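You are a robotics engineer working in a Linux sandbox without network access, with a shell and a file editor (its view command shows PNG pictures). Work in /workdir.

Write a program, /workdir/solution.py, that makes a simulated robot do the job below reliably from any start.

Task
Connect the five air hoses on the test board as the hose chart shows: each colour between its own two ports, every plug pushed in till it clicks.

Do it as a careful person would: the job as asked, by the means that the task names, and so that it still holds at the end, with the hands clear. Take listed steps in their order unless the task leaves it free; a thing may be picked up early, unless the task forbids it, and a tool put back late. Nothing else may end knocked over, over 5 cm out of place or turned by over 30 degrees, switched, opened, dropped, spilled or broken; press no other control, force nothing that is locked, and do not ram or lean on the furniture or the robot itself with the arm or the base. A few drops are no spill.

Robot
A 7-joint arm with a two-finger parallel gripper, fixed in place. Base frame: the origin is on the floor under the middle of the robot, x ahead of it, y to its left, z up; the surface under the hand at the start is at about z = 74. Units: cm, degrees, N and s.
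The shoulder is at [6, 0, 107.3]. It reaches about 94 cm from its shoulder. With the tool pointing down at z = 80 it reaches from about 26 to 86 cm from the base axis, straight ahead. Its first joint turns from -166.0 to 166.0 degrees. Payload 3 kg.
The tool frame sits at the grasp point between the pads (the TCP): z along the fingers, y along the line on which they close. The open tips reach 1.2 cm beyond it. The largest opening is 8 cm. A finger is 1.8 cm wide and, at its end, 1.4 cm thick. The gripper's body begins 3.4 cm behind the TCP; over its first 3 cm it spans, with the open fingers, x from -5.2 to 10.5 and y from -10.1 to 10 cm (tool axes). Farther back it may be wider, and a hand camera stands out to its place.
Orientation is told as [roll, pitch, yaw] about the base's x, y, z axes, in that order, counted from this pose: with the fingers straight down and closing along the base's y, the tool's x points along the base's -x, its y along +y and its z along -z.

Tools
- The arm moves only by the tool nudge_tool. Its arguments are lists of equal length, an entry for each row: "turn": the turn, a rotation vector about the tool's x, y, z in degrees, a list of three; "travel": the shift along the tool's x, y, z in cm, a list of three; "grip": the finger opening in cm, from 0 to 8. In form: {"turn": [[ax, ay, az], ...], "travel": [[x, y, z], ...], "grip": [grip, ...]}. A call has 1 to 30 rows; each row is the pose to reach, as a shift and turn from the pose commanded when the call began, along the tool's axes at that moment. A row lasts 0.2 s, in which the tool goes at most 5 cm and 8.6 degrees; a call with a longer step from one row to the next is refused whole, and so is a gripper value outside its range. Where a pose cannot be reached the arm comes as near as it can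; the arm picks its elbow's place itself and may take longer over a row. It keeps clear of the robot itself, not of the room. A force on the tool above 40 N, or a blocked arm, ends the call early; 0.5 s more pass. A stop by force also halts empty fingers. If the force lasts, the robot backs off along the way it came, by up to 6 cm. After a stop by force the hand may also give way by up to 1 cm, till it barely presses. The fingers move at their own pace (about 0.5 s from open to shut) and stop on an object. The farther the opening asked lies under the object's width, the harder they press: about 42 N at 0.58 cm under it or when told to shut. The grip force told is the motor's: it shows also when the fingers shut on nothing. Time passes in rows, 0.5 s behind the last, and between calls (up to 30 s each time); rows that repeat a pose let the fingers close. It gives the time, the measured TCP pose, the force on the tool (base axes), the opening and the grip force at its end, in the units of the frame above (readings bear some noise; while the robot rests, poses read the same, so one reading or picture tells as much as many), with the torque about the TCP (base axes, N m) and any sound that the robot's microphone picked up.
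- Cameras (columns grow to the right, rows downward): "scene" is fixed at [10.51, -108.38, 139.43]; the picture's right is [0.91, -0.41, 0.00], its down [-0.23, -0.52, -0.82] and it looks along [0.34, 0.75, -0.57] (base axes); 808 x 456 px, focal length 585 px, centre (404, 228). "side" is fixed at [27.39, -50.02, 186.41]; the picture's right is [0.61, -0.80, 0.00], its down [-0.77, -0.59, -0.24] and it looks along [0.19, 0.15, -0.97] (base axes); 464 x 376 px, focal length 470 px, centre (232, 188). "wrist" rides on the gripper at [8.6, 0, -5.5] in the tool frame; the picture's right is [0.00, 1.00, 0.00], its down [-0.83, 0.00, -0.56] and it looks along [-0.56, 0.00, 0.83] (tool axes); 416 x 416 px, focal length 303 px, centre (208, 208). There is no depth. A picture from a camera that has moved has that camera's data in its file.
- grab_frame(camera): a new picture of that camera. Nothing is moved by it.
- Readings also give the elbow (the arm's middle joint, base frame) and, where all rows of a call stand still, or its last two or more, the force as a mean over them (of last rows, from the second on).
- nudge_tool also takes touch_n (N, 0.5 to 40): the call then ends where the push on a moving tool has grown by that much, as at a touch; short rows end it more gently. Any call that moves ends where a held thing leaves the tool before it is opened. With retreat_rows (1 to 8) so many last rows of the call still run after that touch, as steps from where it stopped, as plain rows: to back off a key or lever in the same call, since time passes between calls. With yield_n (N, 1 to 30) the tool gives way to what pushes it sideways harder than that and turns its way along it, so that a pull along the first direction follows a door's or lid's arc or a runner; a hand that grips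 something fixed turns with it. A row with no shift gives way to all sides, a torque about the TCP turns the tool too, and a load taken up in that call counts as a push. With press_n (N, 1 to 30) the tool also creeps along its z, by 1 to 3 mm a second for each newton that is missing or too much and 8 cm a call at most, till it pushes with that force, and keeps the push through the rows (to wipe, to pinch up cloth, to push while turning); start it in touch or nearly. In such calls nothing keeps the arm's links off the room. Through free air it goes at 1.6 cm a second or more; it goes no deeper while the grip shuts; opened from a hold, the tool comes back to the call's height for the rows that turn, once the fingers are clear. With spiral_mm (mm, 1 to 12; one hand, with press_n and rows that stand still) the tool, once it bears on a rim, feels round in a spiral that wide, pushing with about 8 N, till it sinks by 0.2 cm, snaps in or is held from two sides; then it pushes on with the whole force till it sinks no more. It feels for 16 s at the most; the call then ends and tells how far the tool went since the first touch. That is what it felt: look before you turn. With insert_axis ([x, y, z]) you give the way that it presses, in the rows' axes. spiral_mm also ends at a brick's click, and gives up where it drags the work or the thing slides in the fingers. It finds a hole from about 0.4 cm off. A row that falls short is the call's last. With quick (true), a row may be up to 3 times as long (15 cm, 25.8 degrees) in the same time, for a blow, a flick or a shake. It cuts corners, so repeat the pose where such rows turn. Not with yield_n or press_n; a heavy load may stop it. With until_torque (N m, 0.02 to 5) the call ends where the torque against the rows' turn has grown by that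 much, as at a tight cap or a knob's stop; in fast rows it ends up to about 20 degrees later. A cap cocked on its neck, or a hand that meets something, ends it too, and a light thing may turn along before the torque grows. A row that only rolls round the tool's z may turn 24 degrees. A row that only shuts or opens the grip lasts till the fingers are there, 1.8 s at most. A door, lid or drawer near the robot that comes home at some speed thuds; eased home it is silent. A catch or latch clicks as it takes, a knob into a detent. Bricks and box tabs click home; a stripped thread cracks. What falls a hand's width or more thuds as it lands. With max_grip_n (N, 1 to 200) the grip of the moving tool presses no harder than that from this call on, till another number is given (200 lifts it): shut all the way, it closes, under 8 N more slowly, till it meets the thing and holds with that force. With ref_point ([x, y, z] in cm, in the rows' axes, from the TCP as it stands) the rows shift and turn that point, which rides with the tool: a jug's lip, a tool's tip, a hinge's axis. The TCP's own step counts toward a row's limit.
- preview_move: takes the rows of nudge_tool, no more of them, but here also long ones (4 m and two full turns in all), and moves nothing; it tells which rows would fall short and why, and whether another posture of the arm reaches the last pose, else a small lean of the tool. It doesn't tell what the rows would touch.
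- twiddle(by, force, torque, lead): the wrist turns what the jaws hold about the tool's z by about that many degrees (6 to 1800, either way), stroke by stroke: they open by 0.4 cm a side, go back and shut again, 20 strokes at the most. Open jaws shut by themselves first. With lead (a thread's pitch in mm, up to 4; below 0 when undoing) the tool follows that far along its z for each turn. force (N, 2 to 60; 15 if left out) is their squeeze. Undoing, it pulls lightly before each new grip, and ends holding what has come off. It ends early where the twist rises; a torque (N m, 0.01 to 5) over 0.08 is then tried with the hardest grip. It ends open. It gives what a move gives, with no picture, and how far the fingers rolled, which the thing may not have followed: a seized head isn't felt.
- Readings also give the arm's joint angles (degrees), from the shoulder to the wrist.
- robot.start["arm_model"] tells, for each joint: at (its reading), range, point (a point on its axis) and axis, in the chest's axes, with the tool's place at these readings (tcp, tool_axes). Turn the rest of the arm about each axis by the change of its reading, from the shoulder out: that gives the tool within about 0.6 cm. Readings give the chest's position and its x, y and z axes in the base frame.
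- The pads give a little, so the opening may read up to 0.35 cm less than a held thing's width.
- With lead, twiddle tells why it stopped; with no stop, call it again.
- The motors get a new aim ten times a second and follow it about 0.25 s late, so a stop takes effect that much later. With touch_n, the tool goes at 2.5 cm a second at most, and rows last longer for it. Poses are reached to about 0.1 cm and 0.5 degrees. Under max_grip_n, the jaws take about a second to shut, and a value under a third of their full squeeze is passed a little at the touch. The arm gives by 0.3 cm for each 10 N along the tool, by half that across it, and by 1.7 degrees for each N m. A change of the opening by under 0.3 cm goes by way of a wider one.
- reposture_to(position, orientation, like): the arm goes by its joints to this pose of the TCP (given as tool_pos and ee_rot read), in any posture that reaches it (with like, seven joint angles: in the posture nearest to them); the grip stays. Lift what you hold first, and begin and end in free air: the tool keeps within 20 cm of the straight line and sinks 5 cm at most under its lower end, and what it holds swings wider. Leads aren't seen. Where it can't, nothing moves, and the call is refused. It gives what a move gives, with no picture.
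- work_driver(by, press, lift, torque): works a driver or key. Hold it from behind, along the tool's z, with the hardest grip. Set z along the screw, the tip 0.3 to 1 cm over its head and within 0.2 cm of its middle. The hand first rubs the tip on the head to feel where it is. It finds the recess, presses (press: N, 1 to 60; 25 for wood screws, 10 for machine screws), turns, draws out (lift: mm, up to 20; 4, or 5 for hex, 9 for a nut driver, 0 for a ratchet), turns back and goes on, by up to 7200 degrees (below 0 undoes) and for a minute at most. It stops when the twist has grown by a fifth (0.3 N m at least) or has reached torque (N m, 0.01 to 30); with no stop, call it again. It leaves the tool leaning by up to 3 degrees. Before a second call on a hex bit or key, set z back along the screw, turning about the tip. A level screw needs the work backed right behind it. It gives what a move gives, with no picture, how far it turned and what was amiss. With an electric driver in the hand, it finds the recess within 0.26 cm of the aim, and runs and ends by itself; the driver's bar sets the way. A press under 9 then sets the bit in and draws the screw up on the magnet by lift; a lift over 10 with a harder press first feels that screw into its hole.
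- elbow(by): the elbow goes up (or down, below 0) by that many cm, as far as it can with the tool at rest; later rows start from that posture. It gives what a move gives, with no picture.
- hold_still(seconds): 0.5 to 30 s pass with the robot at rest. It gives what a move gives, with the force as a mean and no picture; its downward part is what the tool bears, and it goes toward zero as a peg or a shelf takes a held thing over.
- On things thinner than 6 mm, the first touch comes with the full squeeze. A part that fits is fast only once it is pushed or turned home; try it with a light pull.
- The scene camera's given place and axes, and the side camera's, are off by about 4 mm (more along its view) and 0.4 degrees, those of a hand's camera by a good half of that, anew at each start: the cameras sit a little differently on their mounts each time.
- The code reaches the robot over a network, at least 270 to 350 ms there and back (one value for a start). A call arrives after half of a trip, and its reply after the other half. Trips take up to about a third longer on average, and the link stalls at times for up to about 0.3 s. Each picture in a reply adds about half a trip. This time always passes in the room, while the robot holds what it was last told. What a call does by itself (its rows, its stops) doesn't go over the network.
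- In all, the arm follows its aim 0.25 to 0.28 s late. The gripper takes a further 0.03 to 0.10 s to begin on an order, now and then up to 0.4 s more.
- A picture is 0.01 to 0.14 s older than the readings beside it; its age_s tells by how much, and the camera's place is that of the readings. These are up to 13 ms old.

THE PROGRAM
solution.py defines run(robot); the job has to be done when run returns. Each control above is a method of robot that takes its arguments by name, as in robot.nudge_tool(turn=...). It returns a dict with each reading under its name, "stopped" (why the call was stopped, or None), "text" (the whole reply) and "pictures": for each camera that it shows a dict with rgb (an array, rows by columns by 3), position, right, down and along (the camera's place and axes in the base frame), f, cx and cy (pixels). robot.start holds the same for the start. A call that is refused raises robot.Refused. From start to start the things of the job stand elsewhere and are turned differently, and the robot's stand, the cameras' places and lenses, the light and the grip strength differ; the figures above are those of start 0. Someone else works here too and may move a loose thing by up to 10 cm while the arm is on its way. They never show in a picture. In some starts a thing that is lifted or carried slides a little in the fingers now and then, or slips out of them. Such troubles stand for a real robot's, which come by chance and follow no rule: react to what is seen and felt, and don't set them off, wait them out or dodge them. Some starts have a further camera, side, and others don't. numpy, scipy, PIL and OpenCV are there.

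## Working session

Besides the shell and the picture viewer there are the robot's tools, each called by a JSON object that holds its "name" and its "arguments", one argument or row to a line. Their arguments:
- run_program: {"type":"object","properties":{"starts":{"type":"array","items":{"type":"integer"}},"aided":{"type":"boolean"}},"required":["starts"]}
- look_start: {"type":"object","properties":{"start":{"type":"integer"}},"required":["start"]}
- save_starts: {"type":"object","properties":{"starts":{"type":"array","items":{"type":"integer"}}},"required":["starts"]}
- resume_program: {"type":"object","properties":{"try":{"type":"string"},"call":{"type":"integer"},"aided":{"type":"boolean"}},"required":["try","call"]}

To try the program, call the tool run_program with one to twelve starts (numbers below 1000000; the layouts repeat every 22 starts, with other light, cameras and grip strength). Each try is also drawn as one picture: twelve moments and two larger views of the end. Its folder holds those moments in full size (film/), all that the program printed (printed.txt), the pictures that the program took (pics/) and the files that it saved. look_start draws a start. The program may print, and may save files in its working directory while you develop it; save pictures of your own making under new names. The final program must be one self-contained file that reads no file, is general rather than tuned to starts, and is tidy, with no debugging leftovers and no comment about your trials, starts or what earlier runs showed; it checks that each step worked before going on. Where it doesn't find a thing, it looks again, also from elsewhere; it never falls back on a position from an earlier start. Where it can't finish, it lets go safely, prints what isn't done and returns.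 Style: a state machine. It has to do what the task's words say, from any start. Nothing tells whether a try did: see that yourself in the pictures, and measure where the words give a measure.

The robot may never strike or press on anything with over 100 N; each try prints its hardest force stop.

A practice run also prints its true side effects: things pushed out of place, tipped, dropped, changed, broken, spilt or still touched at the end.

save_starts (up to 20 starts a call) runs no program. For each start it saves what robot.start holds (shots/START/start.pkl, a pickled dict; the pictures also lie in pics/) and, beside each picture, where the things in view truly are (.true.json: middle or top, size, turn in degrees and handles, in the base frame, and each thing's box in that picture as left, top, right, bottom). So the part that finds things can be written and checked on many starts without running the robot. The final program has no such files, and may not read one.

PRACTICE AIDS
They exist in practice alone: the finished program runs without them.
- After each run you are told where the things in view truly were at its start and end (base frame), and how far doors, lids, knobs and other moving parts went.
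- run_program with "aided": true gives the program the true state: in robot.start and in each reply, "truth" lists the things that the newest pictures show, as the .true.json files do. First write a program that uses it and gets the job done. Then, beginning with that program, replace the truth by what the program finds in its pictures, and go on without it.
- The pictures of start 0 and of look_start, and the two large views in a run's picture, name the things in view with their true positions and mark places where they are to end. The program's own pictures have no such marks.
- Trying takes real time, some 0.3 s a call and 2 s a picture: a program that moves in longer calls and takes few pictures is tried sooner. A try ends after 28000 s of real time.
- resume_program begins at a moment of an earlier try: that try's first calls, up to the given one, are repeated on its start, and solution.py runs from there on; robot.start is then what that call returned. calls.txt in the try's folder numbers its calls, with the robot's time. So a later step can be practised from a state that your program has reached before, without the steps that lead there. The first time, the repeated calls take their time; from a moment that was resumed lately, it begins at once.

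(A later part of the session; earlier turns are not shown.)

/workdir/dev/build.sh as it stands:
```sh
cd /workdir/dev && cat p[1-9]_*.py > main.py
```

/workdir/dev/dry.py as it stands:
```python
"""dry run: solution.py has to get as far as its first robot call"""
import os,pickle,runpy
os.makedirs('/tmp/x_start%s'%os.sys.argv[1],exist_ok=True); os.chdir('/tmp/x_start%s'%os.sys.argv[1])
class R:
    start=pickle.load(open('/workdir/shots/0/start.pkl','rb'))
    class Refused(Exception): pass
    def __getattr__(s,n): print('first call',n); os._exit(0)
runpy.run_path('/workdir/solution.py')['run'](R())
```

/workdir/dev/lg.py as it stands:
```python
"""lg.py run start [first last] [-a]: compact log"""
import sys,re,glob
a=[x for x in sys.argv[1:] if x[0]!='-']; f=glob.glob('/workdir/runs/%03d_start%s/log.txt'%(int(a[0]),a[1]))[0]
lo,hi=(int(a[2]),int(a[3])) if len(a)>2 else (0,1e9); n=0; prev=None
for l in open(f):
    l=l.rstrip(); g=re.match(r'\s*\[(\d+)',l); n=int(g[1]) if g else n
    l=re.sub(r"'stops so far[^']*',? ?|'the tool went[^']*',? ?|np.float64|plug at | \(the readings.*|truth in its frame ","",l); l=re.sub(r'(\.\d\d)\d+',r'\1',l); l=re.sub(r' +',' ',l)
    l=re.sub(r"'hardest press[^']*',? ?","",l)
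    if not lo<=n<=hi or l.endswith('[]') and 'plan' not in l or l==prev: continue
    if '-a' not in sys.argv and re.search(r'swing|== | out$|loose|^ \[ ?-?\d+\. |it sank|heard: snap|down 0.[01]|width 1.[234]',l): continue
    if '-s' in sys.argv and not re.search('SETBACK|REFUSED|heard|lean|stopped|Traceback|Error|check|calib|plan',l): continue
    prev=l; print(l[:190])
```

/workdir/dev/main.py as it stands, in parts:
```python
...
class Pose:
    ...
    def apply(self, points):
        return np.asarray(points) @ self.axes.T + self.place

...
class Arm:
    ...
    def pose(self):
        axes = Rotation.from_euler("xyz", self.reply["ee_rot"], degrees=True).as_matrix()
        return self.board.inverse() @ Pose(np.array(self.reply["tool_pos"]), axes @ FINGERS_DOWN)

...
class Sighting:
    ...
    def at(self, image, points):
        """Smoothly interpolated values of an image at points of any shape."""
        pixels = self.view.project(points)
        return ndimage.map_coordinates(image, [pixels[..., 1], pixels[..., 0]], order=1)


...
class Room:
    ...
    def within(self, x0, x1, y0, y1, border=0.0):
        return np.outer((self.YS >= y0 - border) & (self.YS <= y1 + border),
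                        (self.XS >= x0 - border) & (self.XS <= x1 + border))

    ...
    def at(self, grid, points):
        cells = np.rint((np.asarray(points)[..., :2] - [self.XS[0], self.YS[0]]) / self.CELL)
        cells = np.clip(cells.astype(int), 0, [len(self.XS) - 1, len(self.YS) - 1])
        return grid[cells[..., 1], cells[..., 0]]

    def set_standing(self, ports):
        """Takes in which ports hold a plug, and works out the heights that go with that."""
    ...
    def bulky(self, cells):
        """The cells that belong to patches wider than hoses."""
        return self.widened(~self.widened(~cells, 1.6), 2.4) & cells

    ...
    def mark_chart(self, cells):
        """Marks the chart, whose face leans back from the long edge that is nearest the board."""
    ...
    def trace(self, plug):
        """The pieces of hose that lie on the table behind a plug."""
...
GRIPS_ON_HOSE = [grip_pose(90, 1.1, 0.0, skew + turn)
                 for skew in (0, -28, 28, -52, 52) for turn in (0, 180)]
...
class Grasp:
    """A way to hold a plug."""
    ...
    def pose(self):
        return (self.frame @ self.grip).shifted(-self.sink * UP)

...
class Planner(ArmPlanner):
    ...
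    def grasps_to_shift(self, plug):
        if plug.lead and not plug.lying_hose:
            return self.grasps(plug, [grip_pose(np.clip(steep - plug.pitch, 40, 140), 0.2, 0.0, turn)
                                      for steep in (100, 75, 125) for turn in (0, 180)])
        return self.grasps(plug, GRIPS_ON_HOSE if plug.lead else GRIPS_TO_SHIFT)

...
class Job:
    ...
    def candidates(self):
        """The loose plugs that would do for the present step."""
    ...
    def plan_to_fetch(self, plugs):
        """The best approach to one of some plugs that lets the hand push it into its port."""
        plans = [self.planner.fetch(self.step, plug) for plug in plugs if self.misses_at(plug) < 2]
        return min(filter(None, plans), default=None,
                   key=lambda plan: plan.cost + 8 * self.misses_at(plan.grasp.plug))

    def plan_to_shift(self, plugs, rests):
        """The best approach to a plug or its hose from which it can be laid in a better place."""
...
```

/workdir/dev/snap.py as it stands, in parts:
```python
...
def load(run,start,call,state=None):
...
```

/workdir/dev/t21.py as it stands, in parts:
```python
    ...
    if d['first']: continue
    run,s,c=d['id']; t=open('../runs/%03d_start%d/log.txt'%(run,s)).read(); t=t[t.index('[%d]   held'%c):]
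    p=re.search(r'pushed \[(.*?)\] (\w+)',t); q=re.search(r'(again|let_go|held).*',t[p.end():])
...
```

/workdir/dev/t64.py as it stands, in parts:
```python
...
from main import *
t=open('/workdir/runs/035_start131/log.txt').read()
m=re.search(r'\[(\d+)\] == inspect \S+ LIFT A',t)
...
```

```bash
cd /workdir/dev; export OMP_NUM_THREADS=1; cat > /tmp/a.py <<'E'
import snap,main,numpy as np,cv2,time
from main import *
for run,start,call,state in ((42,1219,108,'find_hose'),(42,1219,158,'inspect'),(39,141,90,'inspect')):
    J=snap.load(run,start,call,state); print(J.at,J.step.port); P,R=J.planner,J.room
    labels,count=ndimage.label(R.bulky(R.covered & R.within(22,64,-48,48)))
    R.mark_chart(labels==np.bincount(labels[labels>0]).argmax()); R.set_standing(R.standing)
    plugs=J.candidates()
    for p in plugs:
        tr=R.trace(p); print(p,p.yaw,len(tr))
        print(' plug grasps',[(g.roll,round(g.cost,1)) for g in P.grasps_to_shift(p)],[ (float(q.lead),len(P.grasps_to_shift(q))) for q in tr if P.grasps_to_shift(q)])
        for q in tr[:12]:
            cl=[]
            for g in GRIPS_ON_HOSE:
                G=Grasp(q,0,g,3.2); pts=G.pose.apply(R.HAND); cl.append(round((pts[:,2]-R.at(R.heights,pts)).min()-.4,1))
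            print('  ',q.lead,q.place.round(1),round(q.yaw),list(map(float,cl)))
    rests=P.rests(J.step); s=J.plan_to_shift(plugs,rests); print('shift',s and (str(s.grasp.plug),s.cost), 'fetch',J.plan_to_fetch(plugs))
E
PYTHONPATH=.:$PYTHONPATH python /tmp/a.py;  python lg.py 39 141 60 130 | cut -c1-200 | head
```

```text
(108, 'find_hose') LIFT UP
green plug at [27.2 30.   0.6] 82.1397358544728 19
 plug grasps [(0, np.float64(5.0)), (0, np.float64(6.7)), (0, np.float64(8.3))] [(20.5, 1), (22.0, 1), (28.0, 1), (29.5, 1), (31.0, 1)]
   4.0 [26.9 26.   0.2] 85 [-20.2, -20.2, -6.3, -6.3, -19.1, -19.1, -9.4, -13.3, -12.8, -12.8]
   5.5 [26.8 24.5  0.2] 90 [-20.9, -20.9, -9.0, -9.0, -19.5, -19.5, -9.1, -14.0, -13.7, -13.7]
   7.0 [26.9 23.   0.2] 94 [-20.7, -20.7, -11.7, -11.7, -19.7, -19.7, -8.8, -14.7, -14.5, -14.5]
   8.5 [26.9 21.5  0.2] 87 [-20.5, -20.5, -20.8, -20.8, -17.8, -17.8, -10.1, -12.3, -12.0, -12.0]
   10.0 [26.7 20.   0.2] 81 [-19.7, -19.7, -19.9, -19.9, -15.9, -15.9, -15.9, -15.9, -17.2, -9.0]
   11.5 [26.5 18.6  0.2] 77 [-18.4, -18.4, -18.7, -18.7, -14.0, -14.0, -17.1, -17.1, -16.5, -7.0]
   13.0 [26.2 17.1  0.2] 81 [-17.6, -17.6, -17.9, -17.9, -13.8, -13.8, -15.7, -15.7, -15.1, -6.9]
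   14.5 [26.  15.6  0.2] 88 [-16.9, -16.9, -16.7, -16.7, -14.2, -14.2, -13.3, -13.3, -13.3, -8.5]
   16.0 [25.8 14.1  0.2] 81 [-16.1, -16.1, -15.8, -15.8, -12.2, -12.2, -14.2, -14.2, -13.6, -4.8]
   17.5 [25.5 12.7  0.2] 73 [-14.0, -14.0, -14.4, -14.4, -9.4, -9.1, -13.9, -13.9, -12.7, -2.7]
   19.0 [25.  11.3  0.2] 66 [-11.4, -11.4, -13.0, -13.0, -9.2, -4.9, -13.0, -13.0, -11.4, -0.3]
   20.5 [24.4  9.9  0.2] 64 [-9.2, -9.2, -11.3, -11.3, -7.5, -2.7, -10.8, -10.8, -9.5, 1.3]
green plug at [23.3 -4.3  0.6] -94.40378085202457 19
 plug grasps [] [(4.0, 1), (5.5, 1), (7.0, 1), (13.0, 1), (14.5, 1)]
   4.0 [24.  -0.3  0.2] -89 [-6.9, -6.9, -6.6, -6.6, -5.3, -5.3, -3.2, -3.2, 0.5, -3.2]
   5.5 [24.   1.2  0.2] -90 [-7.3, -7.3, -7.5, -7.5, -5.7, -5.7, -3.6, -3.6, 0.6, -3.7]
   7.0 [24.   2.7  0.2] -90 [-7.8, -7.8, -8.0, -8.0, -6.2, -6.2, -4.1, -4.1, 0.1, -4.1]
   8.5 [24.   4.2  0.2] -90 [-8.3, -8.3, -8.5, -8.5, -6.7, -6.7, -4.6, -4.6, -0.3, -4.6]
   10.0 [23.9  5.7  0.2] -85 [-8.7, -8.7, -8.2, -8.2, -7.5, -7.5, -4.2, -4.2, -2.2, -4.3]
   11.5 [23.8  7.2  0.2] -85 [-8.9, -8.9, -8.6, -8.6, -7.9, -7.9, -4.6, -4.6, -2.7, -4.1]
   13.0 [23.9  8.6  0.2] -101 [-9.6, -9.6, -9.9, -9.9, -5.3, -5.3, -8.4, -8.4, 1.6, -7.8]
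   14.5 [24.4 10.   0.2] -116 [-9.8, -9.8, -11.4, -11.4, -2.7, -7.6, -10.8, -10.8, 1.2, -9.6]
   16.0 [25.  11.4  0.2] -114 [-11.5, -11.5, -13.1, -13.1, -5.5, -9.2, -13.1, -13.1, -0.9, -11.5]
   17.5 [25.5 12.8  0.2] -107 [-14.0, -14.0, -14.6, -14.6, -9.2, -9.4, -13.9, -13.9, -2.7, -12.7]
   19.0 [25.8 14.2  0.2] -99 [-16.1, -16.1, -15.8, -15.8, -12.2, -12.2, -14.2, -14.2, -4.9, -13.6]
   20.5 [26.  15.7  0.2] -93 [-16.9, -16.9, -16.6, -16.6, -14.2, -14.2, -13.9, -13.9, -7.8, -13.8]
shift ('green hose at [24.  -0.3  0.2]', np.float64(2.1471449106331058)) fetch None
(158, 'inspect') LIFT UP
green plug at [27.2 30.   0.6] 82.29669652231155 19
 plug grasps [(0, np.float64(5.0)), (0, np.float64(6.7)), (0, np.float64(8.3))] [(20.5, 1), (29.5, 1), (31.0, 1)]
   4.0 [26.9 26.   0.2] 84 [-20.4, -20.4, -6.1, -5.2, -19.3, -19.3, -9.6, -13.2, -12.4, -12.4]
   5.5 [26.8 24.5  0.2] 91 [-21.2, -21.2, -9.2, -9.2, -19.7, -19.7, -9.3, -14.4, -13.9, -13.9]
   7.0 [26.9 23.   0.2] 94 [-21.2, -21.2, -11.9, -11.9, -20.0, -20.0, -9.0, -14.8, -14.7, -14.7]
   8.5 [26.9 21.5  0.2] 86 [-21.2, -21.2, -20.9, -20.9, -17.9, -17.9, -8.9, -12.3, -11.6, -11.6]
   10.0 [26.7 20.   0.2] 80 [-19.8, -19.8, -20.0, -20.0, -16.0, -16.0, -16.6, -16.6, -17.9, -8.6]
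   11.5 [26.5 18.6  0.2] 78 [-18.6, -18.6, -18.9, -18.9, -14.3, -14.3, -17.4, -17.4, -16.8, -7.2]
   13.0 [26.2 17.1  0.2] 81 [-17.7, -17.7, -18.1, -18.1, -13.9, -13.9, -15.9, -15.9, -15.3, -7.1]
   14.5 [26.  15.6  0.2] 86 [-17.0, -17.0, -16.7, -16.7, -14.3, -14.3, -14.6, -14.6, -13.9, -7.4]
   16.0 [25.8 14.1  0.2] 81 [-15.7, -15.7, -16.0, -16.0, -12.4, -12.4, -13.8, -13.8, -13.8, -5.0]
   17.5 [25.5 12.7  0.2] 73 [-14.2, -14.2, -14.6, -14.6, -9.6, -9.3, -14.1, -14.1, -12.9, -2.9]
   19.0 [25.  11.3  0.2] 67 [-11.7, -11.7, -13.0, -13.0, -9.5, -5.7, -12.8, -12.8, -11.5, -1.1]
   20.5 [24.4  9.9  0.2] 64 [-10.0, -10.0, -11.6, -11.6, -7.7, -2.9, -11.0, -11.0, -10.0, 1.1]
green plug at [23.3 -4.3  0.6] -94.76164329814696 19
 plug grasps [] [(4.0, 1), (5.5, 1), (13.0, 1), (14.5, 1)]
   4.0 [24.  -0.3  0.2] -89 [-7.0, -7.0, -6.8, -6.8, -5.5, -5.5, -3.4, -3.4, 0.3, -3.4]
   5.5 [24.   1.2  0.2] -90 [-7.5, -7.5, -7.7, -7.7, -5.9, -5.9, -3.8, -3.8, 0.4, -3.8]
   7.0 [24.   2.7  0.2] -90 [-8.0, -8.0, -8.2, -8.2, -6.4, -6.4, -4.3, -4.3, -0.0, -4.3]
   8.5 [24.   4.2  0.2] -90 [-8.5, -8.5, -8.7, -8.7, -6.9, -6.9, -4.8, -4.8, -0.5, -4.8]
   10.0 [24.   5.7  0.2] -89 [-9.0, -9.0, -8.7, -8.7, -7.4, -7.4, -5.3, -5.3, -1.7, -5.3]
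   11.5 [23.9  7.2  0.2] -87 [-9.6, -9.6, -9.2, -9.2, -8.0, -8.0, -5.3, -5.3, -2.8, -5.3]
   13.0 [24.   8.6  0.2] -100 [-9.8, -9.8, -10.1, -10.1, -6.0, -6.0, -8.6, -8.6, 1.3, -7.9]
   14.5 [24.4 10.   0.2] -115 [-10.0, -10.0, -11.6, -11.6, -3.5, -7.8, -11.7, -11.7, 1.1, -10.0]
   16.0 [25.  11.4  0.2] -112 [-12.3, -12.3, -13.0, -13.0, -6.3, -9.0, -12.9, -12.9, -1.2, -11.8]
   17.5 [25.5 12.8  0.2] -107 [-14.3, -14.3, -14.8, -14.8, -9.3, -9.7, -14.2, -14.2, -2.9, -12.9]
   19.0 [25.8 14.3  0.2] -99 [-16.3, -16.3, -16.0, -16.0, -12.5, -12.5, -14.5, -14.5, -5.1, -13.9]
   20.5 [26.  15.7  0.2] -95 [-17.0, -17.0, -17.3, -17.3, -14.3, -14.3, -14.6, -14.6, -7.4, -13.9]
shift ('green hose at [24.  -0.3  0.2]', np.float64(2.128568064413212)) fetch None
(67, 'inspect') LIFT UP
green plug at [23.3 -4.3  0.6] -97.67944862601672 19
 plug grasps [] [(4.0, 1), (5.5, 1), (7.0, 1), (13.0, 1), (14.5, 1)]
   4.0 [23.8 -0.4  0.2] -93 [-6.8, -6.8, -6.4, -6.4, -4.0, -4.0, -3.7, -3.7, 1.6, -3.2]
   5.5 [23.9  1.1  0.2] -90 [-7.4, -7.4, -7.1, -7.1, -5.2, -5.2, -3.7, -3.7, 0.5, -3.8]
   7.0 [23.9  2.6  0.2] -93 [-7.7, -7.7, -8.0, -8.0, -5.6, -5.6, -4.7, -4.7, 0.8, -4.7]
   8.5 [24.   4.1  0.2] -91 [-8.9, -8.9, -8.5, -8.5, -6.1, -6.1, -5.2, -5.2, -0.4, -5.2]
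   10.0 [24.   5.6  0.2] -87 [-9.0, -9.0, -8.7, -8.7, -7.4, -7.4, -4.8, -4.8, -1.6, -4.8]
   11.5 [23.9  7.1  0.2] -87 [-9.2, -9.2, -8.6, -8.6, -7.9, -7.9, -4.7, -4.7, -2.1, -4.7]
   13.0 [24.   8.6  0.2] -100 [-9.8, -9.8, -10.1, -10.1, -5.9, -5.9, -7.9, -7.9, 1.4, -7.3]
   14.5 [24.4 10.   0.2] -115 [-9.9, -9.9, -11.5, -11.5, -3.4, -7.7, -11.0, -11.0, 1.1, -9.9]
   16.0 [25.  11.4  0.2] -113 [-11.6, -11.6, -13.2, -13.2, -5.6, -9.4, -13.2, -13.2, -1.0, -11.6]
   17.5 [25.5 12.8  0.2] -106 [-14.2, -14.2, -14.6, -14.6, -9.3, -9.3, -14.1, -14.1, -2.9, -12.9]
   19.0 [25.8 14.2  0.2] -99 [-15.6, -15.6, -15.9, -15.9, -12.3, -12.3, -13.8, -13.8, -5.0, -13.8]
   20.5 [26.  15.7  0.2] -94 [-16.9, -16.9, -16.6, -16.6, -14.2, -14.2, -13.9, -13.9, -7.4, -13.9]
green plug at [27.2 30.   0.6] 83.09698357779462 19
 plug grasps [(0, np.float64(5.0)), (0, np.float64(6.7)), (0, np.float64(8.3))] [(20.5, 1), (22.0, 1), (26.5, 1), (28.0, 1), (29.5, 1), (31.0, 1)]
   4.0 [26.8 26.   0.2] 86 [-20.4, -20.4, -6.0, -5.7, -19.3, -19.3, -7.0, -13.4, -12.9, -12.9]
   5.5 [26.8 24.5  0.2] 91 [-20.8, -20.8, -9.2, -9.2, -19.6, -19.6, -9.2, -14.3, -13.8, -13.8]
   7.0 [26.8 23.   0.2] 93 [-20.7, -20.7, -11.9, -11.9, -19.2, -19.2, -8.8, -14.5, -14.0, -14.0]
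   8.5 [26.8 21.5  0.2] 88 [-20.6, -20.6, -20.3, -20.3, -18.5, -18.5, -8.3, -12.7, -12.2, -12.2]
   10.0 [26.7 20.   0.2] 81 [-19.8, -19.8, -20.0, -20.0, -15.9, -15.9, -14.1, -14.1, -17.3, -9.2]
   11.5 [26.4 18.6  0.2] 78 [-18.6, -18.6, -18.8, -18.8, -14.1, -14.1, -17.2, -17.2, -16.6, -7.1]
   13.0 [26.2 17.1  0.2] 82 [-17.7, -17.7, -17.4, -17.4, -13.9, -13.9, -15.9, -15.9, -15.2, -7.1]
   14.5 [26.  15.6  0.2] 85 [-16.9, -16.9, -16.5, -16.5, -13.5, -13.5, -14.4, -14.4, -13.9, -7.3]
   16.0 [25.8 14.1  0.2] 81 [-15.6, -15.6, -15.8, -15.8, -11.8, -11.8, -14.3, -14.3, -13.7, -5.0]
   17.5 [25.5 12.6  0.2] 74 [-14.1, -14.1, -14.4, -14.4, -9.5, -9.2, -14.0, -14.0, -12.8, -2.8]
   19.0 [25.  11.3  0.2] 66 [-11.5, -11.5, -13.1, -13.1, -9.3, -5.0, -12.6, -12.6, -11.5, -0.4]
   20.5 [24.4  9.9  0.2] 64 [-9.3, -9.3, -11.1, -11.1, -7.6, -2.8, -10.9, -10.9, -9.6, 1.2]
shift ('green hose at [23.8 -0.4  0.2]', np.float64(2.5373792952917036)) fetch None
[67] plan ['green [23.3 -4.3 0.6]', 'green [27.2 30. 0.6]'] ('green hose at [23.8 -0.4 0.2]', (2.5), (15.33)) ['green [12. 40. 0.6]']
[72] close [23.98 -0.36 0.25] -91.6 0.0 0.97 4.0 True
[72] grasp 15.33 0.0 0 90.0 [0. 0. 1.1] [-0.8 -0.6 -0. ] 4.7
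[76] width 0.4 23.5
[96] plan ['green [14.7 39.4 0.6]', 'green [12.3 6.6 0.6]'] ('green [14.7 39.4 0.6]', (-0.2), (6.66)) []
[101] close [14.69 39.44 0.65] 50.1 0.0 0.97 0.0 True
[101] grasp 6.66 0.0 0 50.0 [-0.45 0. 0.96] [ 0. -1. 0.] 3.2
[105] held 0.04 -0.07 1.39
[107] lay green [ -7.7 -35.6 0.9] -87.5
[110] held 0.04 -0.07 1.39
```

```bash
cd /workdir/dev; export OMP_NUM_THREADS=1; grep -n -B3 -A3 "REFUSED" ../runs/042_start1221/log.txt | cut -c1-330 | head -70; grep -c REFUSED ../runs/0{39,40,42}_start*/log.txt | tr '\n' ' ' | sed 's#../runs/##g; s#/log.txt##g'
```

```text
161-[241] == inspect 774.4 PUSH P
162-[241]   swing [  9.   7.  27. 104. -32.  89. -52.] [[-21. -27.  41. 150.  30.  60.  18.]
163- [-35. -53.  65. 163. 113.  52.  83.]] 774.4
164:  REFUSED reposture_to it found no way there; nothing moved
165:  REFUSED reposture_to it found no way there; nothing moved
166:  REFUSED reposture_to it found no way there; nothing moved
167-[247]   swing [-27. -43.  56. 160.  90.  50.  68.] [[-42. -49.  59. 161. 101.  34.  70.]
168- [-35. -53.  65. 163. 113.  52.  83.]] 783.3
169:  REFUSED reposture_to it found no way there; nothing moved
170:  REFUSED reposture_to it found no way there; nothing moved
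171:  REFUSED reposture_to it found no way there; nothing moved
172-[253]   swing [-34. -48.  62. 162. 110.  43.  79.] [[-44. -45.  50. 141. 108.  59.  85.]
173- [-35. -53.  65. 163. 113.  52.  83.]] 788.3
174:  REFUSED reposture_to it found no way there; nothing moved
175:  REFUSED reposture_to it found no way there; nothing moved
176:  REFUSED reposture_to it found no way there; nothing moved
177-[260] SETBACK found no way for the arm
178-[260] == withdraw 793.7 PUSH P
179-[264]   out
039_start138:0 039_start139:0 039_start140:1 039_start141:0 039_start142:1 039_start143:0 039_start144:0 039_start145:0 039_start146:0 039_start147:0 039_start148:0 039_start149:0 040_start1100:1 040_start1102:0 040_start1105:0 040_start1107:0 040_start1108:0 040_start1110:0 040_start1111:0 040_start1113:0 040_start1116:0 040_start1122:1 040_start1129:0 040_start1138:0 042_start1203:0 042_start1205:0 042_start1207:0 042_start1209:0 042_start1211:0 042_start1213:0 042_start1215:0 042_start1217:0 042_start1219:0 042_start1221:9 042_start153:0 042_start161:0 
```

```bash
cd /workdir/dev; cat p2_arm.py
```

```text
# ---------------------------------------------------------------- the robot

FINGERS_DOWN = np.diag([-1.0, 1.0, -1.0])


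class Setback(Exception):
    """A step did not work out; the state machine decides how to go on."""


@dataclass
class View:
    """A picture with the pose of its camera (x right, y down, z along the view)."""
    rgb: np.ndarray
    camera: Pose
    focal: float
    middle: np.ndarray

    @classmethod
    def of(cls, picture):
        axes = np.column_stack([picture["right"], picture["down"], picture["along"]])
        camera = Pose(np.array(picture["position"], float), Rotation.from_matrix(axes).as_matrix())
        return cls(np.asarray(picture["rgb"]), camera, picture["f"],
                   np.array([picture["cx"], picture["cy"]]) - 0.5)

    def project(self, points):
        seen = self.camera.inverse().apply(points)
        return seen[..., :2] / np.maximum(seen[..., 2:], 1e-3) * self.focal + self.middle

    def sample(self, image, points, outside=0):
        """What an image of this view holds at a two-dimensional array of points."""
        pixels = np.clip(self.project(points), -9, 9999).astype(np.float32)
        return cv2.remap(image, pixels[..., 0], pixels[..., 1], cv2.INTER_LINEAR,
                         borderValue=[outside] * 3)

    def ray(self, pixel):
        return self.camera.axes @ np.append((pixel - self.middle) / self.focal, 1.0)

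    def on_level(self, pixel, height):
        ray = self.ray(pixel)
        return self.camera.place + ray * (height - self.camera.place[2]) / ray[2]


class Arm:
    """Moves the tool through poses of the board's frame and keeps the last readings."""

    def __init__(self, robot):
        self.robot = robot
        self.reply = robot.start
        self.kinematics = Kinematics(robot.start)
        self.board = Pose(np.zeros(3), np.eye(3))  # in the base frame
        self.mount = Pose(np.zeros(3), np.eye(3))  # the hand camera, seen from its given pose
        self.opening = float(np.clip(self.reply["gripper_width"], 0, 8))
        self.aim = self.pose
        self.pops = 0

    def set_board(self, board):
        self.aim = board.inverse() @ self.board @ self.aim
        self.board = board

    @property
    def pose(self):
        axes = Rotation.from_euler("xyz", self.reply["ee_rot"], degrees=True).as_matrix()
        return self.board.inverse() @ Pose(np.array(self.reply["tool_pos"]), axes @ FINGERS_DOWN)

    @property
    def joints(self):
        return np.array(self.reply["joint angles"])

    @property
    def width(self):
        return self.reply["gripper_width"]

    @property
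    def force(self):
        return np.array(self.reply.get("mean force", self.reply["ft_force"])) @ self.board.axes

    def heard(self, sound):
        return any(row.startswith("heard") and sound in row
                   for row in self.reply["text"].splitlines())

    def look(self, camera="wrist"):
        view = View.of(self.robot.grab_frame(camera=camera)["pictures"][camera])
        pose = self.board.inverse() @ view.camera
        return replace(view, camera=pose @ self.mount if camera == "wrist" else pose)

    def rows(self, poses, opening=None, **options):
        """One call of nudge_tool; tells whether it ran to its end."""
        if opening is not None:
            self.opening = opening
        shifts, turns = np.swapaxes([self.aim.step_to(pose) for pose in poses], 0, 1).tolist()
        try:
            self.reply = self.robot.nudge_tool(
                turn=turns, travel=shifts, grip=[self.opening] * len(poses), **options)
        except self.robot.Refused:
            return False
        self.pops += self.heard("pop")
        off, askew = self.pose.distance_to(poses[-1])
        done = not self.reply["stopped"] and off < 1.8 and askew < 4.0
        deflected = done and "press_n" not in options and np.linalg.norm(self.force) > 2.5
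        self.aim = poses[-1] if deflected else self.pose
        return done

    def follow(self, path, speed=4.2, opening=None, rest=0, **options):
        """Goes along closely spaced poses at speed (cm a row), easing in and out."""
        path = line(self.aim, path[0]) + path[1:]
        rate = min(7.5, 2.5 * speed)
        legs = [max(far / speed, turn / rate, 1e-6) for far, turn in
                (a.distance_to(b) for a, b in zip(path, path[1:]))]
        marks = np.concatenate([[0], np.cumsum(legs)])
        paces = np.ones(int(marks[-1]) + 2)
        paces[[0, -1]] = 0.5
        poses = []
        for at in np.interp(np.cumsum(paces) / paces.sum() * marks[-1], marks, range(len(path))):
            k = min(int(at), len(path) - 2)
            shift, turn = path[k].step_to(path[k + 1])
            poses.append(path[k].stepped(shift * (at - k), turn * (at - k)))
        poses += [path[-1]] * rest
        return all(self.rows(poses[first:first + 30], opening, **options)
                   for first in range(0, len(poses) - 1, 29))

    def go(self, path, speed=4.2, **options):
        """As follow, for a way that has to be free."""
        if not self.follow(path if isinstance(path, list) else [path], speed, **options):
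            raise Setback("the arm stopped short: %s" % (self.reply["stopped"] or "out of reach"))

    def set_opening(self, opening):
        self.rows([self.aim] * 3, opening)

    def wait(self, seconds):
        self.reply = self.robot.hold_still(seconds=seconds)

    def reposture(self, joints, splits=2):
        """Swings to a posture, in parts if need be; tells whether it got there."""
        (place,), (axes,), _, _ = self.kinematics.chain(joints[None])
        angles = Rotation.from_matrix(axes @ FINGERS_DOWN).as_euler("xyz", degrees=True)
        try:
            self.reply = self.robot.reposture_to(
                position=place.tolist(), orientation=angles.tolist(), like=joints.tolist())
        except self.robot.Refused:
            return splits > 0 and all(self.reposture(part, splits - 1)
                                      for part in ((self.joints + joints) / 2, joints))
        self.pops += self.heard("pop")
        self.aim = self.pose
        if self.reply["stopped"]:
            raise Setback("the arm stopped short: %s" % self.reply["stopped"])
        return True
```

```bash
cd /workdir/dev; export OMP_NUM_THREADS=1; sh build.sh; python strip.py; cp final.py ../solution.py; cp final.py old/final_043.py; cp main.py old/main_043.py; timeout 500 python -u dry.py 0 | tail -20
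```

```text
unused __matmul__
unused __str__
2197 lines
first call grab_frame
```

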